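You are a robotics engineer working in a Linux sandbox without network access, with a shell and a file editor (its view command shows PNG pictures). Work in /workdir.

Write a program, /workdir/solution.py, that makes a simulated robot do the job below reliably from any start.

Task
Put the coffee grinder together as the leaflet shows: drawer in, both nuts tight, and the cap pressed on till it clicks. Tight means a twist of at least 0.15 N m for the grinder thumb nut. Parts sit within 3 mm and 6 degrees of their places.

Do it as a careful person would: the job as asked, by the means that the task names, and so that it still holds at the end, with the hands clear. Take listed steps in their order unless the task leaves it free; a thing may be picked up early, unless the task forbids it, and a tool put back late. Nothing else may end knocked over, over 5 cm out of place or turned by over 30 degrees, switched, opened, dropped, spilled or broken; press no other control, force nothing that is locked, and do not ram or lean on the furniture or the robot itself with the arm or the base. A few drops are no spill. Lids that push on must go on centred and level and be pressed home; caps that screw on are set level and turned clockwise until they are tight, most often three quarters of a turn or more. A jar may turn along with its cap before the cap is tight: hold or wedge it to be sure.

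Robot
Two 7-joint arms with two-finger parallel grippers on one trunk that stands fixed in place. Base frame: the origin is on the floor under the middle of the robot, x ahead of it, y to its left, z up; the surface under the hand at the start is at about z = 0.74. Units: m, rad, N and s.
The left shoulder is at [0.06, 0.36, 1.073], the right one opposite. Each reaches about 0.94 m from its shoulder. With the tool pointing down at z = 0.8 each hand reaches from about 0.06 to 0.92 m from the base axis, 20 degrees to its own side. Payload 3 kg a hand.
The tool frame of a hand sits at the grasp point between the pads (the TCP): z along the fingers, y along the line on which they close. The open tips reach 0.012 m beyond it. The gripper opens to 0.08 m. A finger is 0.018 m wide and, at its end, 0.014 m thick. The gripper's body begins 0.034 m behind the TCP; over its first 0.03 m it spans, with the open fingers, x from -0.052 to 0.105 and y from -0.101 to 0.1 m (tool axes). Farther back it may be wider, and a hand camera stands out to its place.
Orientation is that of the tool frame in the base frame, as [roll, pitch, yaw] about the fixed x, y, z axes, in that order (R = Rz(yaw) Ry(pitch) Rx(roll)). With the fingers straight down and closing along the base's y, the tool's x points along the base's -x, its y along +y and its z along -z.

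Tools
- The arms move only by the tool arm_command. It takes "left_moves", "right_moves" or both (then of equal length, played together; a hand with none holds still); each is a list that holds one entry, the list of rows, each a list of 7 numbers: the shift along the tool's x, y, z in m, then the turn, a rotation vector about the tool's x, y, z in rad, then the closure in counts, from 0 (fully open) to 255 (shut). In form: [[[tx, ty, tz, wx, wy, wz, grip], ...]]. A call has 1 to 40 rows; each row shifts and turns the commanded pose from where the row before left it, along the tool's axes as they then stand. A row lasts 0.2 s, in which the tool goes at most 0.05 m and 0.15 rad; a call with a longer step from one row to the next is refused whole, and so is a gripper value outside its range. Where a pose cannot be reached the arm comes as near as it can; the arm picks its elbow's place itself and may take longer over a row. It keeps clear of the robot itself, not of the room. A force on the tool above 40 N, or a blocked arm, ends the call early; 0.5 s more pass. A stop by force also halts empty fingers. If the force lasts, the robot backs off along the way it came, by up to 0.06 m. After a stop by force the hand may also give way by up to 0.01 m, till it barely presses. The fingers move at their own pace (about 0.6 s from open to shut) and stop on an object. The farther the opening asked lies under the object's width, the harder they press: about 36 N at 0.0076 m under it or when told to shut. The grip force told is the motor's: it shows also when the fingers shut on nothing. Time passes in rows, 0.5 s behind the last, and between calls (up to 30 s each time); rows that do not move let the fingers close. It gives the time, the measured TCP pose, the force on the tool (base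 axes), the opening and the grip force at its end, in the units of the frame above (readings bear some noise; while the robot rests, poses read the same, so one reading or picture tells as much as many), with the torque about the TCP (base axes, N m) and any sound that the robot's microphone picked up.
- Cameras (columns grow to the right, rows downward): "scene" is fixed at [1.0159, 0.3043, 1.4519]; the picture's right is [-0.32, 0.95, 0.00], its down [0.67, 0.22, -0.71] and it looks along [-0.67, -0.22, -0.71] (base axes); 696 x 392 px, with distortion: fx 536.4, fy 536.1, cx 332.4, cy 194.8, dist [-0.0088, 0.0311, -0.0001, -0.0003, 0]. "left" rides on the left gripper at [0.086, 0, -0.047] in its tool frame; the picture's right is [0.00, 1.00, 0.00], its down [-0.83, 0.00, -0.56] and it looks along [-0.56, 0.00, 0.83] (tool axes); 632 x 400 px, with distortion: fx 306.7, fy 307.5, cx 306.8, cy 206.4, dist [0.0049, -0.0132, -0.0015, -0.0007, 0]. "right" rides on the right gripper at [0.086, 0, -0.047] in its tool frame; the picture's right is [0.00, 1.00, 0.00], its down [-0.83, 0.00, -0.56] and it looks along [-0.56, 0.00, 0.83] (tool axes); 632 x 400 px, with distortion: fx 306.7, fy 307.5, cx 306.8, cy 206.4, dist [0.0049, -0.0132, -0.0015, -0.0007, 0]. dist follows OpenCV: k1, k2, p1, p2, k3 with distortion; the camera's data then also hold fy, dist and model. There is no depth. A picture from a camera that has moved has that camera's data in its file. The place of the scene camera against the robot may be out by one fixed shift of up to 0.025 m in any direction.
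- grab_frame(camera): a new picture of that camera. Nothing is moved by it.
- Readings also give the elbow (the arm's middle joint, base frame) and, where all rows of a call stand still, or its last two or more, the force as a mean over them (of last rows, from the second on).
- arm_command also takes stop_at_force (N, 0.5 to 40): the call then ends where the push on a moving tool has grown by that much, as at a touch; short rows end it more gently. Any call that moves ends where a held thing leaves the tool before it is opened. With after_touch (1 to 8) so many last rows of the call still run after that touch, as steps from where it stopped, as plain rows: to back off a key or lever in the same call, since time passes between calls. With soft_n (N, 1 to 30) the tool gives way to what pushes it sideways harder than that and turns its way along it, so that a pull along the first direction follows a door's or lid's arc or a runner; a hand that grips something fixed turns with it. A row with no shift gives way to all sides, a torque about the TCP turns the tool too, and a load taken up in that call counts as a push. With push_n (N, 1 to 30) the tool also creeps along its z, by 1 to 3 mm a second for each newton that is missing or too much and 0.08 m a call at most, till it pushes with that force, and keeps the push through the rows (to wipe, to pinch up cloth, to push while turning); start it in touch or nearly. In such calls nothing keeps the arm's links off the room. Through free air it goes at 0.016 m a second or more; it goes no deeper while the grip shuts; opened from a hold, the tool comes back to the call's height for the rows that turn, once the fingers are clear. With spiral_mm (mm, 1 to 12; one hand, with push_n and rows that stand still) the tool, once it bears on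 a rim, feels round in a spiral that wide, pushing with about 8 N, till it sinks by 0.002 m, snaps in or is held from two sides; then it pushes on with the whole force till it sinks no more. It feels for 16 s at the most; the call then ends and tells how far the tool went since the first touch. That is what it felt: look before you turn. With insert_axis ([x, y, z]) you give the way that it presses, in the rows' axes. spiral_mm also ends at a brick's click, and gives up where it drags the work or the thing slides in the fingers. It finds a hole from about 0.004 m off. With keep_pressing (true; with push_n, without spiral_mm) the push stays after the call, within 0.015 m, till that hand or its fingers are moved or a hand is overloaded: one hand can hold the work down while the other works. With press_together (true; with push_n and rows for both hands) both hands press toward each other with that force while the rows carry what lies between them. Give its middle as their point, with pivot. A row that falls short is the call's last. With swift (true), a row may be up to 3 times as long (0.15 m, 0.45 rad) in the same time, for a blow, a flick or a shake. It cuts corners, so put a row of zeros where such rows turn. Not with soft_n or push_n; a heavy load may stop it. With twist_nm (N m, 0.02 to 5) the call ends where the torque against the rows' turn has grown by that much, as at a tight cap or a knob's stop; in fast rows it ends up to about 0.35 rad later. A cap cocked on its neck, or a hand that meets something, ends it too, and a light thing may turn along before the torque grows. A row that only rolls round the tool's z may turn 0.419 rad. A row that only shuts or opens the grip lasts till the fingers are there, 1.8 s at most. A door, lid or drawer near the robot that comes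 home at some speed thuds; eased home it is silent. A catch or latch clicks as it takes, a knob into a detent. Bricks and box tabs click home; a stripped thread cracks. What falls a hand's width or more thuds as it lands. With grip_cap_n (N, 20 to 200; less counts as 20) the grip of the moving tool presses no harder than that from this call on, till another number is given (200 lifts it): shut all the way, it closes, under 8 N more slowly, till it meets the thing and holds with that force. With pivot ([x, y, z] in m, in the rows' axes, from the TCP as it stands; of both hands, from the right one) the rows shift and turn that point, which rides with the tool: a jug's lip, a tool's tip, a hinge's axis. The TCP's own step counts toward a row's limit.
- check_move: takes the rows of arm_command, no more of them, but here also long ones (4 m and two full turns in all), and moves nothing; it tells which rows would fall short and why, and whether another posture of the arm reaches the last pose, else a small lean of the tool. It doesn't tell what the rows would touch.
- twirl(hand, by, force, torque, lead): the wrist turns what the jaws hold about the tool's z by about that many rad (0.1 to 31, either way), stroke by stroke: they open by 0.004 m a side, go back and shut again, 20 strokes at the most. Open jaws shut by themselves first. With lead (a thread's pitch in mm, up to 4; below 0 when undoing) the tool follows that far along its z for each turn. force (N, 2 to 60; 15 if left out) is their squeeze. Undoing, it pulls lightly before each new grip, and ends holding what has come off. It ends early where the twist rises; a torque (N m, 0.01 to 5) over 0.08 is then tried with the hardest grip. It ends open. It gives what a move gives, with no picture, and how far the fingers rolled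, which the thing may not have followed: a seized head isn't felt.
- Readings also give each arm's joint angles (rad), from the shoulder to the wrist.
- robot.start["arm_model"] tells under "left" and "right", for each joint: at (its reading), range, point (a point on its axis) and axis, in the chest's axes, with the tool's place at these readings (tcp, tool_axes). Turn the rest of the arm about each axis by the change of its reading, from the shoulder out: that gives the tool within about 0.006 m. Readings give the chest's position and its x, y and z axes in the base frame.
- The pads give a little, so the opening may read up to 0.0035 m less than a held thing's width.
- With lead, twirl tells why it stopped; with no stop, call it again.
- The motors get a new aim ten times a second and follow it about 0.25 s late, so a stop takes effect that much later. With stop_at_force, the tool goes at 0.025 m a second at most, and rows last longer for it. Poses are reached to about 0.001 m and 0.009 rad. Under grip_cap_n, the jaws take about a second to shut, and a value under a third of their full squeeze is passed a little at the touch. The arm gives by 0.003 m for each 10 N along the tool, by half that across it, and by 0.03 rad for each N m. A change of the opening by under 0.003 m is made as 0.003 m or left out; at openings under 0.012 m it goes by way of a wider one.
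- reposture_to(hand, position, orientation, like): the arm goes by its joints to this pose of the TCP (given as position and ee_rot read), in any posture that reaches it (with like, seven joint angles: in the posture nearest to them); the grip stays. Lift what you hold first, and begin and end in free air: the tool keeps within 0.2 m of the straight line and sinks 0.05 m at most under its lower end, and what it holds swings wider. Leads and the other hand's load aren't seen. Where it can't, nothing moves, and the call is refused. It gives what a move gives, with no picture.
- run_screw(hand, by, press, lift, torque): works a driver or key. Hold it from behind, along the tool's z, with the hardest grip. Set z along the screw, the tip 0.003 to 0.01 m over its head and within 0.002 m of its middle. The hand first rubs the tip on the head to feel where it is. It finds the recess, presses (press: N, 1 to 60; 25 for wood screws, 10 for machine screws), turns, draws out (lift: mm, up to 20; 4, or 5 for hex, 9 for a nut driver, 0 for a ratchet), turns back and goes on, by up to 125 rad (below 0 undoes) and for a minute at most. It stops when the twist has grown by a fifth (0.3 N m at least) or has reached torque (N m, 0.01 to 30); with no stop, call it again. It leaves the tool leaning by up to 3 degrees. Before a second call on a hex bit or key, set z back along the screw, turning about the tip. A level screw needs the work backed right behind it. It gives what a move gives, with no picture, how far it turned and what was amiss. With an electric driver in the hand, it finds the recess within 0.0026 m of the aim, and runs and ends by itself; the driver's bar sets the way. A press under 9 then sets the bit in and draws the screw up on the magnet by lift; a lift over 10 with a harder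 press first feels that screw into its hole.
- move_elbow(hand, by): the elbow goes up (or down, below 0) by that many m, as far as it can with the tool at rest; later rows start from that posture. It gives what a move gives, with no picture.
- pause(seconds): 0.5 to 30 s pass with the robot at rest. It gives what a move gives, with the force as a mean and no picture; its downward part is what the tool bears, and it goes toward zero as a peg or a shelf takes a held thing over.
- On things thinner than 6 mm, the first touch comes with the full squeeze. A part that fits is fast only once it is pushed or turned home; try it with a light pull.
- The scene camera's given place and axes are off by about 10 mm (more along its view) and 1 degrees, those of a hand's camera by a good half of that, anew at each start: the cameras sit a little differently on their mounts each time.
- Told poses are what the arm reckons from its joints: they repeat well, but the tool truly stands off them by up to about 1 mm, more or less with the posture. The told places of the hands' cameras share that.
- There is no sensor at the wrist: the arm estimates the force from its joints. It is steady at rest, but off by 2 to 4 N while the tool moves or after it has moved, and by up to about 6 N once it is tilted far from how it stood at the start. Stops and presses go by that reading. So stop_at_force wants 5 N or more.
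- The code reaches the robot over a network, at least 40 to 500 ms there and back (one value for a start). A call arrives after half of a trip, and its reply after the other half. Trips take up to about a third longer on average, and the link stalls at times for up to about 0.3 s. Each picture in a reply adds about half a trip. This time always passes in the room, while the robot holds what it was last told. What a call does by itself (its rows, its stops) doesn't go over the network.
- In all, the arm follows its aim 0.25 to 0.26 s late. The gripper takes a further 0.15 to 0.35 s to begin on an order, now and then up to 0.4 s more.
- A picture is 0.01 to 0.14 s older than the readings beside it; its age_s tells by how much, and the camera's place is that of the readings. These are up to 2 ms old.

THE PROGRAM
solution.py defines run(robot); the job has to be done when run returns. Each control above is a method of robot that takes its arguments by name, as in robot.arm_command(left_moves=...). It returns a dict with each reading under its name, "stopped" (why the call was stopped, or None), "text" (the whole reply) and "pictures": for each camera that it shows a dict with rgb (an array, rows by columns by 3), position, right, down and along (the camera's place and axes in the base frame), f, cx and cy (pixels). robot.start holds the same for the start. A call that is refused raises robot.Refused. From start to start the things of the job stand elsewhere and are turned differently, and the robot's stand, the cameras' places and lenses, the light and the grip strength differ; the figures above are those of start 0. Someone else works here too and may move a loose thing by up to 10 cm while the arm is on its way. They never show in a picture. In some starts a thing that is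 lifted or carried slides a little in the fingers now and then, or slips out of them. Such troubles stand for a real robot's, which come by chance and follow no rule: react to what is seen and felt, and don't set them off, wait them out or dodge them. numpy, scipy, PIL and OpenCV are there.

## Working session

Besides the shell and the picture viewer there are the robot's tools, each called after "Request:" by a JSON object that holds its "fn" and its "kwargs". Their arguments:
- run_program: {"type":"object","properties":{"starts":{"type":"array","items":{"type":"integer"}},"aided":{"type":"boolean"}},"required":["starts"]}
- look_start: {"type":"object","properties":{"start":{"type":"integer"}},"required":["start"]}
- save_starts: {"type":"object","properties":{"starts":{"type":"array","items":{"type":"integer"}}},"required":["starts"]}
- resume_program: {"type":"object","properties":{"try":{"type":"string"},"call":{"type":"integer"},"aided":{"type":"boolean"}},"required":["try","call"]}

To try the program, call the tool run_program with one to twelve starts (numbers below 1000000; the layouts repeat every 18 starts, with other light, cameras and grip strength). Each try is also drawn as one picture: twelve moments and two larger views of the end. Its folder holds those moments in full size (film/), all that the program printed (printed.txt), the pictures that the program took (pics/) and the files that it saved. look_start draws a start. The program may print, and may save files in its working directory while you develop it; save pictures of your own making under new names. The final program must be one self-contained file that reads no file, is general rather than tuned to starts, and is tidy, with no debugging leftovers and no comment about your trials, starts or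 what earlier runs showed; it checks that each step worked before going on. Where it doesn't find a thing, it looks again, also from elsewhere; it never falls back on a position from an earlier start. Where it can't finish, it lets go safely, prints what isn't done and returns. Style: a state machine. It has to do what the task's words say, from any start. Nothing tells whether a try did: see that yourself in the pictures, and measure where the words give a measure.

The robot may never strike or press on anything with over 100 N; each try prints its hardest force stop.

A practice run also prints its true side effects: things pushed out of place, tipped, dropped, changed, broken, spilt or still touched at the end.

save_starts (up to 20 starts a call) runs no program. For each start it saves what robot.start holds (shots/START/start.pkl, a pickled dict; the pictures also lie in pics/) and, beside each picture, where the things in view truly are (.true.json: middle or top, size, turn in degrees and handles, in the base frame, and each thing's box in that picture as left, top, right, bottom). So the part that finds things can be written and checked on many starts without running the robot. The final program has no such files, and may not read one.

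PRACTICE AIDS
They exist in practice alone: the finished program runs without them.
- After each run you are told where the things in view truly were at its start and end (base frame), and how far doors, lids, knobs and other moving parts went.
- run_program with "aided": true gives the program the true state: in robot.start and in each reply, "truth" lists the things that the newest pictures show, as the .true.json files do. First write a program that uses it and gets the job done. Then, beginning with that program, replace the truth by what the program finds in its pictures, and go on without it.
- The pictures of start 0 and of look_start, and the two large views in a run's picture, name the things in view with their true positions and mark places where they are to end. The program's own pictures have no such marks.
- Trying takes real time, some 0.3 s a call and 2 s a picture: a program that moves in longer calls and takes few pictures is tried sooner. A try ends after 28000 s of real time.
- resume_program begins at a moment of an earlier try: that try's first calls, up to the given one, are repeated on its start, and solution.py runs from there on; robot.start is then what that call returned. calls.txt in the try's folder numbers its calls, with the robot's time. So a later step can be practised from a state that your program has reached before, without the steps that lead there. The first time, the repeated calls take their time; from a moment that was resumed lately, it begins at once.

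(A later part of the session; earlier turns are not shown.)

```bash
cd /workdir; cat src/a_shapes.py
```

```text
"""Puts the coffee grinder together, step by step as its leaflet shows.

The hand cameras calibrate themselves on a survey of the table. Each part is found by matching
a solid model of it to the pictures, carried with a grasp that is clear and in reach at both
ends, lined up by sight, set in by touch and then checked. A state machine runs the steps.
"""
import contextlib
import functools
import itertools
from dataclasses import dataclass, field, replace

import cv2
import numpy as np
from scipy.optimize import least_squares
from scipy.spatial import cKDTree
from scipy.spatial.transform import Rotation

MM = 0.001
UP = np.array([0.0, 0.0, 1.0])


class Trouble(Exception):
    """A step did not go as planned; the state machine decides how to go on."""


# ---------------------------------------------------------------------------------------------
# Poses and solids
# ---------------------------------------------------------------------------------------------

def pose_of(position=(0, 0, 0), turn=(0, 0, 0)):
    """The 4 x 4 pose with this position and rotation vector."""
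    pose = np.eye(4)
    pose[:3, :3] = Rotation.from_rotvec(turn).as_matrix()
    pose[:3, 3] = position
    return pose


def level(position, yaw=0.0):
    return pose_of(position, (0, 0, yaw))


def inverse(pose):
    return np.linalg.inv(pose)


def place(pose, points):
    return points @ pose[:3, :3].T + pose[:3, 3]


def shifted(pose, shift):
    return pose_of(shift) @ pose


def raised(pose, height):
    return shifted(pose, height * UP)


def turn_of(pose):
    return Rotation.from_matrix(pose[:3, :3]).as_rotvec()


def yaw_of(pose):
    return np.arctan2(pose[1, 0], pose[0, 0])


def wrap(angle):
    return (angle + np.pi) % (2 * np.pi) - np.pi


def norm(vectors):
    return np.linalg.norm(vectors, axis=-1)


def unit(vectors):
    return vectors / np.maximum(norm(vectors), 1e-12)[..., None]


def spread(low, high, step):
    """Evenly spaced values from low to high, both included."""
    return np.linspace(low, high, max(2, int(np.ceil(abs(high - low) / step)) + 1))


def grid(*axes):
    return np.stack(np.meshgrid(*axes, indexing='ij'), -1)


class Box:
    """A cuboid, given by its ranges along x, y and z in mm."""

    def __init__(self, paint, x, y, z):
        self.paint = paint
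        self.low, self.high = np.sort([x, y, z]).T * MM
        points, tangents = [], []
        for axis, i, j in itertools.product(range(3), (0, 1), (0, 1)):
            count = int(np.clip((self.high - self.low)[axis] / (5 * MM), 2, 20))
            share = np.zeros((count, 3))
            share[:, axis] = (np.arange(count) + 1) / (count + 1)
            share[:, (axis + 1) % 3], share[:, (axis + 2) % 3] = i, j
            points.append(self.low + share * (self.high - self.low))
            tangents.append(np.tile(np.eye(3)[axis], (count, 1)))
        self._edges = np.vstack(points), np.vstack(tangents)

    def moved(self, shift):
        return Box(self.paint, *((np.array([self.low, self.high]) + shift) / MM).T)

    def edges(self, eye):
        return self._edges

    def surface(self, step):
        points = grid(*[spread(a, b, step) for a, b in zip(self.low, self.high)]).reshape(-1, 3)
        return points[(np.isclose(points, self.low) | np.isclose(points, self.high)).any(1)]

    def hit(self, origins, directions, skip):
        """How far each ray runs to the first face beyond skip; inf where it meets none."""
        directions = np.where(np.abs(directions) < 1e-9, 1e-9, directions)
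        a, b = (self.low - origins) / directions, (self.high - origins) / directions
        enter, leave = np.minimum(a, b).max(1), np.maximum(a, b).min(1)
        met = (leave > enter + 1e-5) & (leave > skip)
        return np.where(met, np.where(enter > skip, enter, leave), np.inf)


class Lathe:
    """A turned solid, given by its outline as (radius, height) in mm, from the bottom outward."""

    def __init__(self, paint, outline, at=(0, 0, 0), turn=(0, 0, 0)):
        self.paint = paint
        self.pose = pose_of(np.array(at) * MM, turn)
        self.back = inverse(self.pose)
        self.corners = np.array(outline, float) * MM
        self.sides = np.roll(self.corners, -1, 0) - self.corners

    def moved(self, shift):
        at = (self.pose[:3, 3] + shift) / MM
        return Lathe(self.paint, self.corners / MM, at, turn_of(self.pose))

    def edges(self, eye):
        """Points and tangents of the sharp rims and of the outline seen from the eye."""
        x, y, height = place(self.back, eye)
        off, bearing = max(np.hypot(x, y), 1e-9), np.arctan2(y, x)
        points, tangents = [], []
        for (r, z), side, before in zip(self.corners, self.sides, np.roll(self.sides, 1, 0)):
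            if r > 0:
                count = int(np.clip(r / (0.5 * MM), 14, 48))
                angle = np.linspace(0, 2 * np.pi, count, endpoint=False)
                if unit(side) @ unit(before) > 0.8:
                    out = off * np.cos(angle - bearing) - r
                    facing = [s[1] * out - s[0] * (height - z) for s in (side, before)]
                    angle = angle[facing[0] * facing[1] < 0]
                points.append(np.c_[r * np.cos(angle), r * np.sin(angle), z + 0 * angle])
                tangents.append(np.c_[-np.sin(angle), np.cos(angle), 0 * angle])
            if abs(side[1]) > 1.5 * MM and max(r, r + side[0]) > 0:
                slope = side[0] / side[1]
                cosine = (r + slope * (height - z)) / off
                count = int(np.clip(abs(side[1]) / (2.5 * MM), 1, 16))
                radii, heights = ([r, z] + np.outer(np.arange(count) + 0.5, side) / count).T
                for sign in (-1, 1) if abs(cosine) < 1 else ():
                    angle = bearing + sign * np.arccos(cosine)
                    c, s = np.cos(angle), np.sin(angle)
                    points.append(np.c_[radii * c, radii * s, heights])
                    tangents.append(np.tile(unit(np.array([slope * c, slope * s, 1])), (count, 1)))
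        return place(self.pose, np.vstack(points)), np.vstack(tangents) @ self.pose[:3, :3].T

    def surface(self, step):
        rings = []
        for corner, side in zip(self.corners, self.sides):
            for r, z in corner + np.outer(spread(0, 1, step / norm(side))[:-1], side):
                angle = spread(0, 2 * np.pi, min(0.8, step / max(r, 1e-4)))[:-1]
                rings.append(np.c_[r * np.cos(angle), r * np.sin(angle), z + 0 * angle])
        return place(self.pose, np.vstack(rings))

    def hit(self, origins, directions, skip):
        o, d = place(self.back, origins), directions @ self.pose[:3, :3]
        first = np.full(len(o), np.inf)
        with np.errstate(divide='ignore', invalid='ignore'):
            for (r, z), (dr, dz) in zip(self.corners, self.sides):
                if dz == 0:
                    t = (z - o[:, 2]) / d[:, 2]
                    found = [(t, (norm(o[:, :2] + t[:, None] * d[:, :2]) - r) / dr)]
                else:
                    radius, growth = r + dr / dz * (o[:, 2] - z), dr / dz * d[:, 2]
                    a = (d[:, :2] ** 2).sum(1) - growth ** 2
                    b = (o[:, :2] * d[:, :2]).sum(1) - radius * growth
                    root = np.sqrt(b * b - a * ((o[:, :2] ** 2).sum(1) - radius ** 2) - 1e-16)
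                    found = [(t, (o[:, 2] + t * d[:, 2] - z) / dz)
                             for t in ((root - b) / a, (-root - b) / a)]
                for t, share in found:
                    first = np.where((t > skip) & (t < first) & (abs(share - 0.5) <= 0.5), t, first)
        return first


def tube(paint, outer, inner, height):
    return Lathe(paint, [(inner, 0), (outer, 0), (outer, height), (inner, height)])


def hole(radius, height, x=0):
    """The dark mouth of a bore in a level face."""
    return Lathe('dark', [(0, height), (radius, height), (0, height + 0.05)], at=(x, 0, 0))


def both(half):
    return -half, half


class Shape:
    """Solids in the frame of a thing, whose origin is under its bore, at its foot."""

    def __init__(self, solids, period, lie=np.eye(4)):
        self.solids = solids
        self.period = period    # it looks the same after this turn about z; 0 if it is round
        self.lie, self.back = lie, inverse(lie)     # how the solids lie, if it is not upright
        self.cloud = place(lie, np.vstack([s.surface(3 * MM) for s in solids]))
        self.middle = (self.cloud.min(0) + self.cloud.max(0)) / 2
        self.radius = norm(self.cloud - self.middle).max()

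    def edges(self, eye):
        points, tangents = zip(*[s.edges(place(self.back, eye)) for s in self.solids])
        return place(self.lie, np.vstack(points)), np.vstack(tangents) @ self.lie[:3, :3].T

    def hit(self, origins, directions, skip=0.4 * MM):
        """For each ray, the distance to the first solid that it meets, and which one that is."""
        origins, directions = place(self.back, origins), directions @ self.lie[:3, :3]
        hits = np.array([s.hit(origins, directions, skip) for s in self.solids])
        return hits.min(0), hits.argmin(0)

    def turned(self, about_z, about_y, about_x=0):
        """The pose in which it touches the floor over the origin after these turns (degrees)."""
        turn = Rotation.from_euler('zyx', (about_z, about_y, about_x), degrees=True)
        cloud = turn.apply(self.cloud)
        low, high = cloud.min(0), cloud.max(0)
        return pose_of(-np.r_[(low + high)[:2] / 2, low[2]], turn.as_rotvec())


STUD_X, STUD_TOP, PLATE_TOP, SPINDLE_TOP = 50, 131, 72, 164

SHAPES = {
    'case': Shape([
        Box('green', both(62), (-60, 62), (60, PLATE_TOP)), hole(20.5, PLATE_TOP),
        Box('wood', both(64), (-60, 64), (0, 10)), Box('wood', both(56), both(56), (46, 60)),
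        Box('wood', (-56, -29), both(56), (10, 46)), Box('wood', (29, 56), both(56), (10, 46)),
        Box('wood', both(29), (30, 55), (10, 46)),
        *[Lathe(None, [(0, 79), (5.5, 79), (5.5, 112), (3, 112), (3, 130), (2, STUD_TOP),
                       (0, STUD_TOP)], at=(x, 0, 0)) for x in both(STUD_X)]], 2 * np.pi),
    'drawer': Shape([
        Box('wood', (-27.5, -23.7), (0, 81.5), (0.5, 33)),
        Box('wood', (23.7, 27.5), (0, 81.5), (0.5, 33)),
        Box('wood', both(23.7), (77.7, 81.5), (0.5, 33)),
        Box('wood', both(23.7), (0, 77.7), (0.5, 4)),
        Box('wood', both(33), (-7.6, 0), (0, 35.6)),
        Lathe('grey', [(0, 8), (3.8, 8), (3.8, 17), (8, 17), (8, 24.5), (0, 27)],
              at=(0, 0, 18), turn=(np.pi / 2, 0, 0))], 2 * np.pi),
    'ring': Shape([tube('grey', 19.5, 13.5, 24), hole(13.5, 24)], 0),
    'spindle': Shape([Lathe(None, [(0, 0), (12.6, 0), (12.9, 6), (11.8, 11), (5.1, 27.9), (4, 27.9),
                                   (4, 101.3), (2.5, 104), (0, 104)])], 0),
    'block': Shape([Box('wood', both(28), both(28), (0, 20)), hole(13.8, 20)], np.pi / 2),
    'hopper': Shape([Lathe('brass', [(21, 0), (23.6, 0), (23.6, 12), (32.9, 23.5), (37, 36),
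                                     (34.8, 36), (30.9, 24), (21, 12)])], 0),
    'bridge': Shape([Box('green', both(62), both(10), (0, 8)), hole(4.6, 8),
                     *[hole(3.6, 8, x) for x in both(STUD_X)]], np.pi),
    'rest': Shape([Box('wood', (x - 4, x + 4), both(20), (0, 12)) for x in both(35)], np.pi),
    'nut': Shape([Lathe('grey', [(4.2, 0), (7.8, 0), (7.8, 3.8), (11.2, 3.8), (11.2, 14),
                                 (3.25, 14), (3.25, 1)]), hole(3.25, 14), hole(3.25, 1)], 0),
    'spacer': Shape([tube('dark', 9, 4.45, 20)], 0),
    'crank': Shape([
        tube('grey', 9.5, 4.25, 16), hole(4.25, 16), Box('grey', (8, 72), both(5.3), (0, 4.5)),
        Lathe('red', [(0, 4.5), (7.8, 4.5), (7.8, 10), (12.8, 21), (13.6, 28), (12.4, 32),
                      (10.3, 35), (5, 37.5), (0, 38)], at=(70, 0, 0))], 2 * np.pi),
    'cap': Shape([Lathe('red', [(0, 0), (9, 0), (9, 10.6), (7.8, 13.2), (5, 15.2), (0, 16)])], 0),
}


class Fallen(Shape):
    """A part that has fallen over. The fingers can take it across y, where it has this width, at
    this spot of the upright part, and tip it back by so much to its next rest (mm, degrees)."""

    def __init__(self, kind, turns, period, width, spot, tip):
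        super().__init__(SHAPES[kind].solids, period, SHAPES[kind].turned(*turns))
        self.kind, self.width, self.tip = kind, width, tip
        self.spot = tuple(place(self.lie, np.array(spot) * MM) / MM)


FALLEN = (
    Fallen('ring', (0, 90), np.pi, 39.6, (-1.5, 0, 18), 90),
    Fallen('spindle', (0, 95.3), 2 * np.pi, 7.8, (-2, 0, 48), 95.3),
    Fallen('hopper', (0, 69.6), 2 * np.pi, 74, (0, 0, 35.5), 69.6),
    Fallen('hopper', (0, 180), 0, 47.2, (0, 0, 1), 110.4),
    Fallen('nut', (0, 90), 2 * np.pi, 23, (-2, 0, 15), 90),
    Fallen('nut', (0, 180), 0, 23, (-2, 0, 0), 90),
    Fallen('spacer', (0, 90), np.pi, 18, (-2.5, 0, 18), 90),
    Fallen('crank', (90, 73, -2.4), 2 * np.pi, 18.6, (0, 0, 16), 73),
    Fallen('crank', (-90, 73, 2.4), 2 * np.pi, 18.6, (0, 0, 16), 73),
    Fallen('cap', (0, 90), 2 * np.pi, 18, (-2.5, 0, 13), 90),
)


def kind_of(name):
    return name.split()[0]


@dataclass(frozen=True)
class Step:
    """One step of the leaflet, in the case's frame (mm, degrees)."""
    name: str
    seat: tuple
    mouths: tuple = ()      # heights at which the part meets a guide, and the guides
    slump: tuple = (0, 0)   # how far its own weight shifts and tips the part toward +x

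    @property
    def pose(self):
        return pose_of(np.array(self.seat) * MM)

    @property
    def resting(self):
        return self.pose @ pose_of((self.slump[0] * MM, 0, 0), (0, np.radians(self.slump[1]), 0))


STEPS = (
    Step('drawer', (0, -56, 10)),
    Step('ring', (0, 0, 60), ((PLATE_TOP, 'case'),)),
    Step('spindle', (0, 0, 60), ((84, 'ring'),)),
    Step('hopper', (0, 0, PLATE_TOP), ((84, 'ring'),)),
    Step('bridge', (0, 0, 112), ((SPINDLE_TOP, 'spindle'), (STUD_TOP, 'case'))),
    Step('nut 1', (-STUD_X, 0, 120), ((STUD_TOP, 'case'),)),
    Step('nut 2', (STUD_X, 0, 120), ((STUD_TOP, 'case'),)),
    Step('spacer', (0, 0, 120), ((SPINDLE_TOP, 'spindle'),)),
    Step('crank', (0, 0, 140), ((SPINDLE_TOP, 'spindle'),), (1.2, 4)),
    Step('cap', (0, 0, 157), ((SPINDLE_TOP + 1.2, 'crank'),), (1.8, 0)),
)


@functools.cache
def assembly(count):
    """The case as one shape with the parts of the first so many steps."""
    solids = [solid.moved(step.pose[:3, 3])
              for step in STEPS[:count] for solid in SHAPES[kind_of(step.name)].solids]
    return Shape(SHAPES['case'].solids + solids, 2 * np.pi)


@dataclass(eq=False)
class Body:
    """A shape at a pose in the base frame."""
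    shape: Shape
    pose: np.ndarray

    @property
    def position(self):
        return self.pose[:3, 3]

    @property
    def middle(self):
        return place(self.pose, self.shape.middle)

    @property
    def cloud(self):
        return place(self.pose, self.shape.cloud)

    def hides(self, points, eye):
        """Which of the points this body keeps the eye from seeing."""
        toward = unit(eye - points)
        near = norm(np.cross(self.middle - points, toward)) < self.shape.radius + MM
        hidden = np.zeros(len(points), bool)
        if near.any():
            reach, _ = self.shape.hit(place(inverse(self.pose), points[near]),
                                      toward[near] @ self.pose[:3, :3])
            hidden[near] = reach < norm(eye - points[near])
        return hidden


def finger_boxes(gap, grown=0.0):
    """The two fingers at this opening, in the tool frame, grown by so many mm."""
    inner = gap / MM / 2
    return [Box(None, both(half + grown), (side * (inner - grown), side * (inner + thick + grown)),
                (back, front + grown))
            for side in (-1, 1)
            for half, thick, back, front in ((9, 14, -5, 12), (10, 20, -13, -5), (11, 27, -34, -13))]


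HAND_SOLIDS = [
    Box(None, both(21), both(101), (-64, -34)), Box(None, both(32), both(104), (-105, -64)),
    Box(None, (-52, -20), both(16), (-82, -46)), Box(None, (75, 110), both(14), (-82, -47)),
    Box(None, (20, 100), both(16), (-150, -70)),
    Lathe(None, [(0, -250), (48, -250), (48, -105), (0, -105)])]
```

```bash
cd /workdir; cat src/f_plan.py
```

```text
# ---------------------------------------------------------------------------------------------
# Choosing grasps and places
# ---------------------------------------------------------------------------------------------

@dataclass(frozen=True)
class Grip:
    """How a kind of part is held (mm, degrees)."""
    width: float
    spots: tuple            # where the pads' middle may lie, in the part's frame
    lowest: float           # the fingertips stay above this height of the part
    headings: tuple = (0,)  # 0: the fingers close along the part's y; 90: along its x
    tilts: tuple = (0, 15, 30, 42)
    drops: tuple = (0,)     # heights above its seat at which it may be let go
    leans: tuple = (0,)     # sideways leans of the hand, which then holds the part by two edges

    def opening(self, room):
        return float(np.clip((self.width + room) * MM, 0.02, FULL_GAP))

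    def grasps(self, middle):
        """Tool poses in the part's frame, each with a cost for how far it is from upright."""
        angles = map(np.radians, (self.leans, self.tilts, self.headings))
        for lean, tilt, heading, (x, y, z) in itertools.product(*angles, self.spots):
            tips = (12 - PAD_MIDDLE) * np.cos(tilt) + 9 * abs(np.sin(tilt))
            pads = tool_pose(np.array([x, y, max(z, self.lowest + tips)]) * MM, heading, tilt)
            leaning = pose_of(middle, (lean, 0, 0)) @ pose_of(-middle)
            grasp = leaning @ pads @ pose_of((0, 0, -PAD_MIDDLE * MM))
            yield grasp, max(tilt, -5 * tilt) + 5 * abs(lean)


GRIPS = {
    'case': Grip(39.5, ((0, -40, 68), (0, 41, 68)), 62, (0, 180), (0, 12)),
    'drawer': Grip(55, ((0, 12, 27), (0, 20, 27)), 19, (90, 270)),
    'ring': Grip(39.6, ((0, 0, 19),), 13.5, drops=(0, 4)),
    'spindle': Grip(7.8, ((0, 0, 80),), 60),
    'hopper': Grip(74, ((0, 0, 35.5),), 20, tilts=(30, 36, 42, 48), drops=(0, 4, 8)),
    'bridge': Grip(20, ((0, 0, 6), (19, 0, 6), (-19, 0, 6)), 0, tilts=(0, 18), drops=(0, 8, 11),
                   leans=(0, 7, -7, 13, -13, 19, -19)),
    'nut': Grip(23, ((0, 0, 10),), 3),
    'spacer': Grip(18, ((0, 0, 12),), 3),
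    'crank': Grip(18.6, ((0, 0, 11.5),), 5.5, tuple(range(0, 360, 30)), (0, 20, 36)),
    'cap': Grip(18, ((0, 0, 8),), 1.5),
}
# For moves on the table there are further grips, to get a part away from beside something tall.
TABLE_GRIPS = {kind: [replace(grip, tilts=tuple({0, 15, -12, -16, -20, *grip.tilts}), drops=(0,))]
               for kind, grip in GRIPS.items()}
TABLE_GRIPS['drawer'].append(Grip(7.6, ((0, -3.8, 34),), 28, (0, 180), (0,)))
MOVE_COST = 5               # of a move that is no step of the leaflet
CAMERA = np.array([0.086, 0, -0.047])
PAD_MIDDLE = 6      # mm beyond the TCP
HOVER = 0.05        # m above a grasp or a seat, from where the camera takes aim
DRAWER_LIFT = 1.5 * MM      # the drawer goes in this far above the floor of its opening
DRAWER_OUT = 90 * MM        # and sets out from this far before its seat
LANE = grid(spread(-0.033, 0.033, 0.006), spread(-0.119, -0.015, 0.006), [0]).reshape(-1, 3)
PUSH_ROOM = 10 * MM         # the fingers that push it home come down this far before its knob


def drawer_stop(grasp):
    """How far before its seat the drawer has to be let go, for the fingers to clear the case."""
    return grasp[1, 3] + 20 * MM


def likenesses(shape):
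    """The turns about its own z that leave a shape as it is."""
    return np.array([level((0, 0, 0), yaw)
                     for yaw in np.arange(0, 2 * np.pi - 0.01, shape.period or np.radians(7.5))])


def cloud_of(solids, step):
    return np.vstack([solid.surface(step) for solid in solids])


@functools.cache
def finger_cloud(gap):
    return cloud_of(finger_boxes(gap), 4 * MM)


def carried(tools, points):
    """Points of the tool frame, for each of several tool poses."""
    columns = np.c_[points, np.ones(len(points))].T.astype(np.float32)
    return (tools[:, :3].astype(np.float32) @ columns).transpose(0, 2, 1)


HAND_CLOUD = np.vstack([cloud_of(HAND_SOLIDS[:4], 5 * MM), cloud_of(HAND_SOLIDS[4:], 12 * MM)])
# Balls that cover the forearm, which bows out beside the wrist: how far each lies along it and
# aside of it, and its radius.
LINK_BALLS = np.array([(0.15, 0, 0.065), (0.3, 0, 0.065), (0.45, 0.01, 0.065), (0.6, 0.06, 0.045),
                       (0.72, 0.075, 0.04), (0.85, 0.08, 0.045), (1, 0.08, 0.06), (1, 0, 0.07)])
UNDERSIDE = unit(grid(spread(-1, 1, 0.5), spread(-1, 1, 0.5), [-1, -0.25]).reshape(-1, 3))
MARGIN_COSTS = ((12 * MM, 0.4), (6 * MM, 0.8), (3 * MM, 1.8), (1.5 * MM, np.inf))


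def link_centres(arm, joints):
    """The centres of LINK_BALLS for rows of joint angles."""
    _, pivots, axes = arm.forward(joints)
    along, aside, _ = LINK_BALLS.T[..., None]
    return pivots[:, 3:4] * (1 - along) + pivots[:, 4:5] * along - arm.side * axes[:, 5:6] * aside


def hand_costs(tools, gaps, for_fingers, for_hand):
    """The cost of each tool pose by how narrowly the hand clears things; inf where it doesn't."""
    fingers = np.vstack([finger_cloud(gap) for gap in gaps])

    def clear(tools, margin, thinning=1):
        tips, hand = carried(tools, fingers[::thinning]), carried(tools, HAND_CLOUD[::thinning])
        return ((tips[..., 2] > for_fingers.under(tips, margin) + 0.3 * MM).all(1)
                & (hand[..., 2] > for_hand.under(hand, margin) + margin).all(1))

    costs = np.where(clear(tools, 1.5 * MM, 13), 0, np.inf)
    tight = np.flatnonzero(costs == 0)
    for margin, cost in MARGIN_COSTS:
        tight = tight[~clear(tools[tight], margin)]
        costs[tight] += cost
    sight = carried(tools, np.linspace(CAMERA, (0, 0, 0), 16)[:-3])
    sight[..., 2] += HOVER * np.linspace(1, 0, 16)[:-3]
    return costs + 3 * (sight[..., 2] < for_fingers.under(sight, 3 * MM)).any(1)


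def corner_costs(arm, tools, porches, relief):
    """The further costs of tool poses beside the other arm's base, with the slanting ways out."""
    ways = np.linspace(raised(tools, 0.02), porches, 8).reshape(-1, 4, 4)
    costs = hand_costs(ways, (0.04,), relief, relief).reshape(8, -1).max(0)
    outline = cloud_of([HAND_SOLIDS[0], *HAND_SOLIDS[3:]], 12 * MM)
    gaps = norm(carried(tools, outline)[..., :2] - arm.neighbour).min(1)
    possible = (gaps > 0.1) & (tools[:, 2, 3] < TABLE + 0.05)
    return np.where(possible, costs + 3 + 100 * np.maximum(0.115 - gaps, 0), np.inf)


def arm_costs(arm, tools, relief):
    """The cost of each tool pose by how easily the arm reaches it and the way up from it."""
    above = arm.porches(tools)
    above[:, 2, 3] = np.maximum(tools[:, 2, 3] + HOVER, TABLE + 0.22)
    joints, room = arm.solve(np.concatenate([tools, above]))
    centres = link_centres(arm, joints)
    links = centres[:, :, None] + LINK_BALLS[:, 2, None, None] * UNDERSIDE
    room[(links[..., 2] < relief.under(links, 15 * MM) + 0.01).any((1, 2))] = -1
    berths = norm(centres[..., :2] - arm.neighbour).min(1).reshape(2, -1)
    room = np.where((berths[0] > 0.14) & (berths[1] > 0.28), room.reshape(2, -1).min(0), -1)
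    costs = 3 * np.maximum(0.55 - room, 0) + 0.04 * abs(joints[:len(tools), 6] + 0.8)
    cramped = (room > 0.12) & (above[:, 1, 3] != tools[:, 1, 3])
    if cramped.any():
        costs[cramped] += corner_costs(arm, tools[cramped], above[cramped], relief)
    for tool in arm.shunned:
        costs += 2 * ((norm(tools[:, :2, 3] - tool[:2, 3]) < 0.15)
                      & (abs(wrap(heading_of(tools) - heading_of(tool))) < 0.4))
    return np.where(room > 0.12, costs, np.inf)


def stance_costs(tools, gaps, arms, relief, for_hand=None):
    """The costs of an array of tool poses, for each arm. The first of the arms is preferred."""
    flat = tools.reshape(-1, 4, 4)
    costs = np.tile(hand_costs(flat, gaps, relief, for_hand or relief), (len(arms), 1))
    clear = np.isfinite(costs[0])
    for rank, arm in enumerate(arms if clear.any() else ()):
        costs[rank, clear] += arm_costs(arm, flat[clear], relief) + 0.4 * rank
    return costs.reshape(len(arms), *tools.shape[:-2])


@dataclass
class Plan:
    """How one part is taken from where it is to where it goes."""
    name: str
    arm: Arm
    grip: Grip
    grasp: np.ndarray       # the tool in the part's frame
    pick_turn: np.ndarray   # which likeness of the part is meant where it stands,
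    put_turn: np.ndarray    # and which where it goes
    drop: float
    cost: float


class Handling:
    """The ways to handle one thing with one grip, among the other things."""

    def __init__(self, name, things, ground, arms, grip):
        self.name, self.arms, self.grip = name, arms, grip
        self.body = things[name]
        self.others = ground.plus([body for other, body in things.items() if other != name])
        self.turns = self.put_turns = likenesses(self.body.shape)
        self.grasps, self.slants = map(np.array, zip(*grip.grasps(self.body.shape.middle)))

    def costs(self, poses, turns, room, for_hand=None):
        """The costs of holding it at these poses, turned so: by arm, pose, grasp and turn."""
        tools = np.reshape(poses, (-1, 1, 1, 4, 4)) @ turns @ self.grasps[:, None]
        gaps = self.grip.opening(room), self.grip.width * MM
        costs = stance_costs(tools, gaps, self.arms, self.others, for_hand)
        return costs + self.slants[:, None] / 2

    def picks(self, poses=None):
        return self.costs(self.body.pose if poses is None else poses, self.turns, 14)

    def puts(self, goal):
        """The costs of letting it go at the goal: by arm, drop, grasp and likeness."""
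        drops = np.array(self.grip.drops)
        poses = [raised(goal, drop * MM) for drop in drops]
        there = self.others.plus([Body(self.body.shape, goal)])
        return self.costs(poses, self.put_turns, 8, there) + 0.08 * drops[:, None, None]

    def rightings(self, goal):
        """The costs of setting it, a fallen part, down at the goal so that it comes to its next
        rest. It may be let go some degrees short of that, to settle by itself."""
        shape = self.body.shape
        yaws, shorts = grid(np.radians(np.arange(0, 360, 20)), (0, 6, 12, 18)).reshape(-1, 2).T
        self.put_turns = np.array([level((0, 0, 0), yaw) @ shape.turned(0, short - shape.tip)
                                   for yaw, short in zip(yaws, shorts)])
        return self.costs(goal, self.put_turns, 8) + 0.15 * shorts

    def slides(self, seat):
        """The costs of sliding it, a drawer, toward its seat and pushing it home."""
        ways = [[seat @ pose_of((0, -out, DRAWER_LIFT)) @ grasp
                 for out in (DRAWER_OUT, drawer_stop(grasp))] for grasp in self.grasps]
        gaps = self.grip.opening(8), self.grip.width * MM
        costs = stance_costs(np.array(ways), gaps, self.arms, self.others).mean(2) + self.slants / 2
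        blocked = (self.others.under(place(seat, LANE), 6 * MM).max() > TABLE + 6 * MM
                   or np.isinf(plan_push(seat, 0.045, self.others, self.arms)[0]))
        return costs[:, None, :, None] + (np.inf if blocked else 0)

    def plan(self, puts):
        """The best plan to take it from where it is to one of these puts, or None."""
        picks = self.picks() if np.isfinite(puts.min()) else puts[:, :1]
        costs = picks.min(3) + puts.min(3)
        arm, drop, grasp = np.unravel_index(costs.argmin(), costs.shape)
        if np.isinf(costs.min()):
            return None
        pick_turn = self.turns[picks[arm, 0, grasp].argmin()]
        put_turn = self.put_turns[puts[arm, drop, grasp].argmin()]
        return Plan(self.name, self.arms[arm], self.grip, self.grasps[grasp], pick_turn, put_turn,
                    self.grip.drops[drop] * MM, costs.min())


def plan_push(seat, out, relief, arms):
    """How shut fingers push the drawer in from so far out: the cost, the arm and the tool's pose
    in the drawer's frame."""
    pushes = np.array([tool_pose((0, -0.036, 0.022), *np.radians(angles))
                       for angles in ((90, 0), (270, 0), (270, 15), (270, 30), (90, -15))])
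    stages = np.array([seat @ pose_of((0, y, 0)) @ pushes for y in (-out - PUSH_ROOM, 0)])
    costs = stance_costs(stages, (0,), arms, relief).mean(1)
    which, push = np.unravel_index(costs.argmin(), costs.shape)
    return costs.min(), arms[which], pushes[push]


def seating(step, things, ground, arms):
    """The handling of a step's part, and the costs of its puts at its seat."""
    kind, case = kind_of(step.name), things['case']
    seat = level(case.position, yaw_of(case.pose)) @ step.pose
    grip = GRIPS[kind]
    if kind in ('nut', 'cap'):      # these are turned or pressed along the tool's axis
        grip = replace(grip, tilts=(0,))
    handling = Handling(step.name, things, ground, arms, grip)
    return handling, handling.slides(seat) if kind == 'drawer' else handling.puts(seat)


def table_handlings(name, things, ground, arms):
    shape, grips = things[name].shape, TABLE_GRIPS[kind_of(name)]
    if isinstance(shape, Fallen):
        tilts = (*range(-35, -10, 3), 0, 20, *range(35, 75, 3))
        across = Grip(shape.width, (shape.spot,), 1.5, (0, 180), tilts)
        grips = [across, replace(across, tilts=(0, 20, 40), leans=(10, -10, 20, -20))]
        length = shape.solids[0].corners[:, 1].max() / MM
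        if shape.period and length < 30:    # a short one can be taken by its ends, too
            middle = place(shape.lie, np.array([0, 0, length / 2]) * MM) / MM + (0, 0, 3)
            grips.append(Grip(length, (tuple(middle),), 1.5, (90, 270), (-12, 0, 20, 40)))
    return [Handling(name, things, ground, arms, grip) for grip in grips]


def plan_table_move(name, things, ground, goal, arms):
    """A plan to stand a thing elsewhere on the table, with the first grip that serves, or None."""
    plans = (way.plan(way.puts(goal)) for way in table_handlings(name, things, ground, arms))
    return next(filter(None, plans), None)


def room_on_table(scene, bodies):
    """On the relief's grid, the distance to the table's edge, its clutter or one of the bodies."""
    free = scene.ground.plus(bodies).heights < TABLE + MM
    free &= cv2.erode(scene.table, disc(6 * MM)) > 0
    return cv2.distanceTransform(free.astype(np.uint8), cv2.DIST_L2, 5) * Relief.CELL


def free_places(shape, room, arms):
    """Poses at which a shape has room on the table, spot by spot, the most promising first."""
    spots = Relief.points()[::8, ::8][room[::8, ::8] > 0.02]
    centred = np.array([level((0, 0, 0), yaw) @ pose_of(-shape.middle * [1, 1, 0])
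                        for yaw in np.arange(0, shape.period - 0.01, np.pi / 6)] or [np.eye(4)])
    outlines = carried(centred, shape.cloud[::1 + len(shape.cloud) // 150])
    gaps = room[Relief.cells(spots[:, None, None] + outlines)].min(2)
    far = np.sort([norm(spots[:, :2] - arm.shoulder[:2]) for arm in arms], 0)
    costs = 30 * np.maximum(0.06 - gaps.max(1), 0) + far[1] + 10 * np.maximum(far[0] - 0.68, 0)
    costs[(gaps.max(1) < 0.012) | (far[0] > 0.8)] = np.inf
    while np.isfinite(costs.min(initial=np.inf)):
        best = costs.argmin()
        yield np.array([shifted(pose, spots[best]) for pose in centred[gaps[best] >= 0.012]])
        costs[norm(spots - spots[best]) < 0.04] = np.inf


def plan_aside(then, puts, now, later, scene, arms):
    """Where to stand a part, from among things as they are now, so that it can then be taken to
    one of these puts among things as they will be later. Returns the cost of both moves and that
    goal, or None."""
    ways = table_handlings(then.name, now, scene.ground, arms)
    firsts = [(way, way.picks().min(3)) for way in ways]
    firsts = [(way, picks) for way, picks in firsts if np.isfinite(picks.min())]
    if not firsts or np.isinf(puts.min()):
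        return None
    others = [body for things in (now, later) for name, body in things.items() if name != then.name]
    if not scene.fitted:
        lane = later['case'].pose @ STEPS[0].pose @ pose_of((0, -DRAWER_OUT, 0))
        others.append(Body(SHAPES['drawer'], lane))
    found = []
    places = free_places(then.body.shape, room_on_table(scene, others), arms)
    for poses in itertools.islice(places, 40):
        costs = (then.picks(poses).min(3) + puts.min((1, 3))[:, None]).min((0, 2))
        poses, costs = poses[np.isfinite(costs)], costs[np.isfinite(costs)]
        if len(poses):
            moves = [(picks + way.picks(poses).min(3)).min((0, 2)) for way, picks in firsts]
            costs += MOVE_COST + np.min(moves, 0)
            if np.isfinite(costs.min()):
                found.append((costs.min(), poses[costs.argmin()]))
        if len(found) == 4:
            break
    return min(found, key=lambda item: item[0], default=None)


def plan_onward(way, puts, goal, scene, arms):
    """The first move that brings a part on toward one of these puts: there at once, to a better
    place first, or that of a neighbour out of its way. Returns the plan and its goal on the table."""
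    things, ground = scene.things, scene.ground
    plan = way.plan(puts)
    if plan:
        return plan, goal
    name, aside = way.name, plan_aside(way, puts, things, things, scene, arms)
    berth = Body(Shape([tube(None, 90, 1, 2)], 0), way.body.pose)
    for step in () if aside else STEPS[len(scene.fitted):]:
        rest = {other: body for other, body in things.items() if other != step.name}
        if (step.name in things and way.name in rest
                and norm(things[step.name].middle - way.body.middle) < 0.13
                and any(np.isfinite(handling.picks().min())
                        for handling in table_handlings(way.name, rest, ground, arms))):
            name, later = step.name, {**things, 'berth': berth}
            aside = plan_aside(*seating(step, things, ground, arms), things, later, scene, arms)
            if aside:
                break
    if not aside:
        return None, None
    return plan_table_move(name, things, ground, aside[1], arms), aside[1]


def plan_righting(name, scene, arms):
    """The next move that brings a fallen part back toward upright, and its goal on the table."""
    way = table_handlings(name, scene.things, scene.ground, arms)[0]
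    circle = Shape([hole(way.body.shape.radius / MM, 0)], 0)
    places = free_places(circle, room_on_table(scene, scene.bodies(name)), arms)
    choices = [(way.rightings(goal), goal) for goal, in itertools.islice(places, 8)]
    if not choices:
        return None, None
    picks = way.picks().min(3)
    puts, goal = min(choices, key=lambda choice: (
        (picks + choice[0].min(3)).min(), np.isinf(choice[0].min(3)).sum()))
    return plan_onward(way, puts, goal, scene, arms)


def case_gaps(points, lane):
    """How far points, given in the case's frame, lie from the case or from the drawer's lane."""
    x, y = abs(points[..., 0]), points[..., 1]
    gaps = np.maximum(x - 0.064, abs(y) - 0.064)
    return np.minimum(gaps, np.maximum(x - 0.033, abs(y + 0.118) - 0.057)) if lane else gaps


def case_places(scene, arms):
    """Poses for the case, the most promising first, each with the parts that are in its way."""
    case, others = scene.case, {name: b for name, b in scene.things.items() if name != 'case'}
    room = room_on_table(scene, [])
    spots = Relief.points()[::8, ::8][room[::8, ::8] > 0.07]
    spots = np.vstack([case.position * [1, 1, 0] + TABLE * UP, spots])
    far = np.sort([norm(spots[:, :2] - arm.shoulder[:2]) for arm in arms], 0)
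    reachable = (far[0] > 0.33) & (far[0] < 0.72)
    spots, far = spots[reachable], far[1, reachable]
    outline = SHAPES['case'].solids[2].surface(8 * MM)
    places = []
    for turn in np.radians(np.arange(-180, 180, 15)):
        turned = level((0, 0, 0), yaw_of(case.pose) + turn)
        costs = 2 * norm(spots - case.position) + 8 * np.maximum(far - 0.70, 0) + 0.1 * abs(turn)
        costs[room[Relief.cells(spots[:, None] + place(turned, outline))].min(1) < 7 * MM] = np.inf
        lanes = spots[:, None] + place(turned @ STEPS[0].pose, LANE)
        costs[scene.ground.under(lanes, 6 * MM).max(1) > TABLE + 6 * MM] = np.inf
        crowds = {}
        for name, body in others.items():
            points = (body.cloud[::1 + len(body.cloud) // 60] - spots[:, None]) @ turned[:3, :3]
            gaps = case_gaps(points, lane=name != 'drawer').min(1)
            crowds[name] = gaps < 9 * MM
            costs += 10 * np.clip(0.045 - case_gaps(points, lane=False).min(1), 0, 0.036)
            costs[crowds[name]] += np.inf if name in ('block', 'spindle', 'rest', 'bridge') else 1.2
        for i in np.flatnonzero(np.isfinite(costs)):
            crowd = [name for name in crowds if crowds[name][i]]
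            places.append((costs[i], shifted(turned, spots[i]), crowd))
    chosen = []
    for _, pose, crowd in sorted(places, key=lambda item: item[0]):
        changes = (inverse(other) @ pose for other in chosen)
        if all(norm(change[:3, 3]) > 0.05 or abs(yaw_of(change)) > 0.6 for change in changes):
            chosen.append(pose)
            yield pose, crowd


def rehearse(scene, case_pose, crowd, arms, limit):
    """The cost of the whole job with the case at this pose (inf from the limit on), and the moves
    on the table that come first, each a name and a goal."""
    now, total, moves = dict(scene.things), 0, []
    later = {name: body for name, body in now.items() if name not in crowd}
    if case_pose is not scene.case.pose:
        later['case'] = Body(SHAPES['case'], case_pose)
        plan = plan_table_move('case', now, scene.ground, case_pose, arms)
        total, moves = MOVE_COST + plan.cost if plan else np.inf, [('case', case_pose)]
    for step in STEPS:
        if step.name not in now:
            continue
        if total + MOVE_COST * len(set(crowd) - set(later)) >= limit:
            return np.inf, []
        body = now[step.name]
        later[step.name] = body
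        way, puts = seating(step, later, scene.ground, arms)
        plan = None if step.name in crowd else way.plan(puts)
        first = None if plan or not moves else plan_aside(way, puts, now, later, scene, arms)
        if plan:
            total += plan.cost
        elif first:
            total += first[0]
            moves.insert(-1, (step.name, first[1]))
            now[step.name] = Body(body.shape, first[1])
        elif step.name in crowd:
            total = np.inf
        else:
            hopeless = np.inf if step.name == 'drawer' else 50
            total += (plan_aside(way, puts, later, later, scene, arms) or [hopeless])[0]
        note('foresee', step.name, plan, total)
        later[step.name] = Body(body.shape, case_pose @ step.pose)
    return total, moves


def plan_workplace(scene, arms):
    """The moves that make room for the job: parts out of the way, then the case to a good place."""
    best, moves = np.inf, []
    places = itertools.chain([(scene.case.pose, [])], case_places(scene, arms))
    for count, (pose, crowd) in enumerate(itertools.islice(places, 60)):
        cost, agenda = rehearse(scene, pose, crowd, arms, best)
        note('place', pose, crowd, cost, [name for name, _ in agenda])
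        if cost < best:
            best, moves = cost, agenda
        if best < 22 + 0.6 * count:
            break
    return moves
```

```bash
cd /workdir; sed -n 1,330p src/g_job.py
```

```text
# ---------------------------------------------------------------------------------------------
# The job
# ---------------------------------------------------------------------------------------------

# Survey pictures: the camera's x and y (m), the tool's heading and tilt (degrees).
SURVEY = {
    'right': ((0.30, -0.24, 0, 20), (0.45, 0.05, -50, 15), (0.55, -0.05, 90, 15),
              (0.76, -0.12, 150, 10)),
    'left': ((0.42, 0.2, -90, 15), (0.42, -0.12, -90, 20), (0.66, 0.14, -90, 15),
             (0.70, 0.0, -150, 10), (0.59, 0.02, 0, 10), (0.36, -0.15, 10, 15), (0.33, 0.08, 0, 20)),
}
SURVEY_HEIGHT = TABLE + 0.31
IN_HAND = leeway((0.6, 0.4, 0.15), (0.1, 0.5, 0.1))
SLID = leeway((0.6, 0.4, 1), (0.1, 2, 0.1))
# Ways in which a part may have slid in the fingers: down (mm), and round between them (degrees).
SLIDES = ((2.5, 0), (5, 0), (8, 0), (0, 6), (0, -6), (0, 12), (0, -12), (3, 8), (3, -8))
ON_SEAT = leeway((0.4, 0.4, 2), (1, 1.5, 3))
IN_SLOT = leeway((0.4, 3, 0.3), (0.2, 0.2, 0.5))
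AS_GUIDE = leeway((1, 1, 0.15), (0.6, 0.6, 2))
TOUCH = 6               # N
CAP_PRESS = 34          # N
TIGHT = 0.15            # N m
PITCH = 1 * MM
THREAD = 5.95 * MM      # a nut runs down this far before it begins to bear
TWIST_STEP = 0.18       # rad
TWISTS = 8              # the wrist's torque is noisy, and is taken as a mean over so many steps
CORNER = 0.15 * MM      # the jaws part by more than this as they slip over a corner of the knurl
PATIENCE = 12           # mishaps borne in one step
NOT_HOME = 'it is not home yet'


class Job:
    """The state machine. Each state is a method that returns the next state, or None at the end."""

    def __init__(self, robot):
        self.arms = [Arm(robot, 'left'), Arm(robot, 'right')]
        self.arm = None         # the arm at work; the other one is parked
        self.scene = None
        self.plan = None
        self.origin = None      # where the held part was taken from
        self.goal = None        # where it is to stand on the table, if it is not bound for its seat
        self.hold = None        # its pose in the tool frame
        self.retries = 0        # how often it was offered to its seat in vain
        self.agenda = None      # moves on the table that come first; None till they are planned
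        self.on_seat = False    # this step's part was let go at its seat
        self.fast = False       # and, if a nut or the cap, has come tight or clicked
        self.slack = 0.0        # how far a nut has yet to run down
        self.idle_twists = []   # what the wrist reads there while nothing resists it
        self.mishaps = []       # of this step

    def run(self, state=None):
        state = state or self.survey
        while state is not None:
            note('state', state.__name__, self)
            try:
                state = state()
            except Trouble as trouble:
                state = self.setback(str(trouble), self.recover)

    def setback(self, reason, remedy):
        """Tells of a mishap, and returns the state that deals with it as long as patience lasts."""
        print(f'{self.step.name}: {reason}')
        self.mishaps.append(reason)
        return remedy if len(self.mishaps) <= PATIENCE else self.give_up

    @property
    def done(self):
        return self.scene.fitted if self.scene else []

    @property
    def step(self):
        return STEPS[min(len(self.done), len(STEPS) - 1)]

    @property
    def kind(self):
        return kind_of(self.plan.name)

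    @property
    def part(self):
        return self.scene.things[self.plan.name]

    # -- moving -------------------------------------------------------------------------------

    def unhindered(self, stopped):
        if stopped:
            raise Trouble(f'the move was stopped: {stopped}')

    def go(self, poses):
        """A move that nothing should get in the way of."""
        self.unhindered(self.arm.follow(poses))

    def use(self, arm):
        """Parks the other arm and makes this one the arm at work."""
        if arm is not self.arm:
            if self.arm is not None:
                self.park()
            self.arm = arm

    def park(self):
        self.travel(tool_pose((0.35, self.arm.side * 0.62, 1.2), self.arm.side * 0.6))

    def travel(self, goal):
        """Takes the tool up, over everything on the way, and down to the goal."""
        arm = self.arm
        arm.raise_elbow()
        start = arm.aim
        ends = arm.porches(np.array([start, goal]))
        if not np.allclose(ends[1], goal):
            next(other for other in self.arms if other is not arm).square_shoulder()
        way = np.array([ends[0], *arm.swing(*ends)])
        height = SURVEY_HEIGHT
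        if self.scene is not None:
            points, held = np.vstack([HAND_CLOUD, finger_cloud(FULL_GAP), finger_cloud(0.03)]), []
            if self.hold is not None:
                points = np.vstack([points, place(self.hold, self.part.shape.cloud)])
                held = [self.plan.name]
            points = carried(way, points)
            lacking = self.scene.relief(*held).under(points, 12 * MM) + 0.02 - points[..., 2]
            height = (way[:, 2, 3] + lacking.max(1)).max()
        ends = [raised(pose, max(height - pose[2, 3], 0)) for pose in ends]
        step = 0.015 if self.hold is not None and self.kind == 'case' else 0.045
        stages = [start, *[ends[0]] * 2, *arm.swing(*ends), ends[1], goal]
        self.go([p for a, b in zip(stages, stages[1:]) for p in straight(a, b, step, 3.2 * step)])

    def feel(self, goal, step=4 * MM, force=TOUCH):
        """Moves to the goal till it touches something; returns how far short of it it ends."""
        arm = self.arm
        way = unit(goal[:3, 3] - arm.aim[:3, 3])
        offset = arm.aim[:3, 3] - arm.tool[:3, 3]
        stopped = arm.follow(straight(arm.aim, goal, step), stop_at_force=force)
        short = (goal[:3, 3] - offset - arm.tool[:3, 3]) @ way
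        note('feel', short, stopped, arm)
        return short

    def rise(self, height):
        return self.feel(raised(self.arm.aim, height), 5 * MM, 8)

    def height(self):
        """How high the held part's foot is above the case's (mm)."""
        return ((self.arm.tool @ self.hold)[2, 3] - self.scene.case.position[2]) / MM

    def enter(self, goal, mouth, guide):
        """Takes the held part down to the goal, past the mouth of its guide. If it stands on the
        rim, it is pushed a little harder, and then feels for the hole in a spiral."""
        arm, scene = self.arm, self.scene
        for force in (TOUCH, 1.5 * TOUCH):
            self.feel(goal, 1.5 * MM, force)
            note('entered', self.height())
            if self.height() < mouth - 2.5:
                return
        down = [float(value) for value in -arm.aim[2, :3]]
        arm.follow([arm.aim] * 2, push_n=7, spiral_mm=3, insert_axis=down)
        arm.aim = arm.tool
        note('grope', self.height())
        if self.height() > mouth - 2.5:
            raise Trouble(f'the {self.kind} does not go on to its guide')
        dragged = (arm.tool @ self.hold - self.seat(guide))[:3, 3] * [1, 1, 0]
        if norm(dragged) > 2 * MM and not scene.track('case', [arm.look()]):
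            scene.move('case', shifted(scene.case.pose, dragged))
        self.take_aim()

    def holds_part(self):
        return -4.5 * MM < self.arm.gap - self.plan.grip.width * MM < 2 * MM

    def check_hold(self):
        if not self.holds_part():
            raise Trouble(f'the {self.kind} is not in the fingers')

    def let_go(self, room=8):
        self.arm.set_gap(self.plan.grip.opening(room))
        self.part.pose = self.arm.tool @ self.hold
        self.hold = None

    # -- looking ------------------------------------------------------------------------------

    def look_round(self, arm):
        self.use(arm)
        arm.ask_gap(FULL_GAP)
        aside = place(level((0, 0, 0), 2.4 * len(self.mishaps)), np.array([0.025, 0, 0]))
        views = []
        for x, y, heading, tilt in SURVEY[arm.name]:
            spot = (x, y, SURVEY_HEIGHT) + aside * bool(self.mishaps)
            pose = tool_pose(spot, *np.radians([heading, tilt]))
            self.travel(shifted(pose, -pose[:3, :3] @ CAMERA * [1, 1, 0]))
            views.append(arm.look())
        return views

    def look_at(self, point, height):
        """Pictures of a point from this high above the table, from two sides."""
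        headings = np.radians(np.arange(0, 360, 20))
        ahead = (TABLE + height - point[2]) * 0.25 - CAMERA[0]
        poses = np.array([level((*point[:2], TABLE + height), heading)
                          @ tool_pose((-ahead, 0, 0), 0, 0.25) for heading in headings])
        relief = self.scene.relief(*([] if self.hold is None else [self.plan.name]))
        costs = arm_costs(self.arm, poses, relief) + hand_costs(poses, (FULL_GAP,), relief, relief)
        views = []
        while len(views) < 2 and np.isfinite(costs.min()):
            self.travel(poses[costs.argmin()])
            views.append(self.arm.look())
            if self.hold is not None:
                views[-1].foreground.append(Body(self.part.shape, views[-1].tool @ self.hold))
            costs[abs(wrap(headings - headings[costs.argmin()])) < 1.5] = np.inf
        if not views:
            raise Trouble('there is no place to look from')
        return views

    def sight(self):
        """Takes a picture, and measures in it how the held part sits in the fingers."""
        self.check_hold()
        view, part, scenery = self.arm.look(), self.part, self.scene.bodies()
        pads = view.tool @ pose_of((0, 0, PAD_MIDDLE * MM))
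        in_pads = inverse(pads) @ view.tool @ self.hold
        part.pose = pads @ in_pads
        refine([part], [view], scenery, IN_HAND, (1.5, 1, 0.7), pads)
        fits = [(merit(part, [view], scenery), part.pose)]
        for sunk, swung in SLIDES if fits[0][0] < 0.85 else ():
            part.pose = raised(pads @ pose_of(turn=(0, np.radians(swung), 0)) @ in_pads, -sunk * MM)
            refine([part], [view], scenery, SLID, (2.5, 1.5, 1, 0.7), pads)
            swung = norm(turn_of(inverse(pads @ in_pads) @ part.pose))
            fits.append((merit(part, [view], scenery) - 0.06 - 0.7 * swung, part.pose))
        _, part.pose = best_of(fits)
        hold = inverse(view.tool) @ part.pose
        note('held', self.plan.name, part, [view], merit(part, [view], scenery), inverse(self.hold) @ hold)
        self.hold = hold
        return view

    def take_aim(self, guide='case'):
        """Measures the held part, the case and the guide in one picture."""
        scene, views = self.scene, [self.sight()]
        if not scene.track('case', views):
            raise Trouble('the case is not where it was')
        if guide != 'case':
            score, pose = scene.fit(guide, views, scene.things[guide].pose, AS_GUIDE, (2, 1.2, 0.7))
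            if score > 0.5:
                scene.move(guide, pose)

    def seat(self, guide='case'):
        """Where the part of this step belongs, lined up with the top of its guide."""
        case = self.scene.case
        seat = level(place(case.pose, self.step.pose[:3, 3]), yaw_of(case.pose))
        if guide != 'case':
            body = self.scene.things[guide]
            seat[:2, 3] = place(body.pose, body.shape.solids[0].corners[:, 1].max() * UP)[:2]
        return seat

    def tool_for(self, pose):
        """The tool pose that brings the held part to this pose."""
        return pose @ self.plan.put_turn @ inverse(self.hold)

    def find_on_seat(self, views):
        """Fits this step's part at its seat or short of it; False if the views don't show it."""
        scene, step = self.scene, self.step
        self.part.pose = scene.case.pose @ step.resting
        if not scene.track('case', views):
            raise Trouble('the case is not where it was')
        way, doubt, most = (UP, ON_SEAT, 18) if step.mouths else (np.array([0, -1, 0]), IN_SLOT, 60)
        fits = []
        for short in range(0, most, 3):
            pose = scene.case.pose @ shifted(step.resting, short * MM * way)
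            score, pose = scene.fit(step.name, views, pose, doubt, (2.5, 1.5, 0.8))
            fits.append((score - 0.005 * min(short, 15), pose))
        score, self.part.pose = best_of(fits)
        return score > CONVINCING

    def seated(self):
        """Whether this step's part was last seen as near to its place as it has to be."""
        off = inverse(self.scene.case.pose @ self.step.resting) @ self.part.pose
        note('check', self.step.name, self.fast, off)
        turn = np.degrees(turn_of(off))
        return (norm(off[:3, 3]) < 2.8 * MM and norm(turn[:2]) < 6
                and (abs(turn[2]) < 4 or not self.part.shape.period))

    # -- states -------------------------------------------------------------------------------

    def survey(self):
        """Looks over the whole table with both hands' cameras."""
        if self.arm is None:
            for self.arm in self.arms[::-1]:
                self.go([raised(self.arm.aim, max(SURVEY_HEIGHT + 0.03 - self.arm.aim[2, 3], 0))])
        arms = self.arms[::-1] if self.scene is None else self.by_readiness()
        views = [view for arm in arms for view in self.look_round(arm)]
        if self.scene is None:
            self.scene = Scene(views)
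        else:
            self.scene.take_stock(views)
        self.agenda = None
        return self.choose

    def by_readiness(self):
        return sorted(self.arms, key=lambda arm: arm is not self.arm)

    def choose(self):
        """Plans the next move: a fallen part set upright, one on the table that makes room, or
        this step's part to its seat."""
        scene, step, arms = self.scene, self.step, self.by_readiness()
        self.plan, self.goal, self.retries, self.on_seat, self.fast = None, None, 0, False, False
        if 'case' not in scene.things:
            raise Trouble('the case was not found')
        if step.name not in scene.things:
            scene.strays.add(kind_of(step.name))
            raise Trouble('it was not found')
        fallen = [name for name, body in scene.things.items() if isinstance(body.shape, Fallen)]
        if self.agenda is None and not fallen:
            self.agenda = [] if self.done else plan_workplace(scene, arms)
        foreseen = bool(self.agenda) and not fallen
        if foreseen:
            name, self.goal = self.agenda.pop(0)
            self.plan = plan_table_move(name, scene.things, scene.ground, self.goal, arms)
        elif fallen:
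            self.plan, self.goal = plan_righting(fallen[0], scene, arms)
        else:
            way, puts = seating(step, scene.things, scene.ground, arms)
            self.plan, self.goal = plan_onward(way, puts, None, scene, arms)
        if self.plan is None:
            raise Trouble('no way was found to make the next move')
        if self.goal is None or foreseen:
            return self.pick
        return self.setback(f'the {self.kind} has to be set right on the table first', self.pick)

    def pick(self):
        """Lines the open fingers up on the part by sight, grips it and lifts it."""
        plan, scene, arm = self.plan, self.scene, self.plan.arm
        self.use(arm)
        before, shape = self.part.pose, self.part.shape

        def standing():
            part = self.part
            yaw = yaw_of(part.pose if part.shape.period else before)
```

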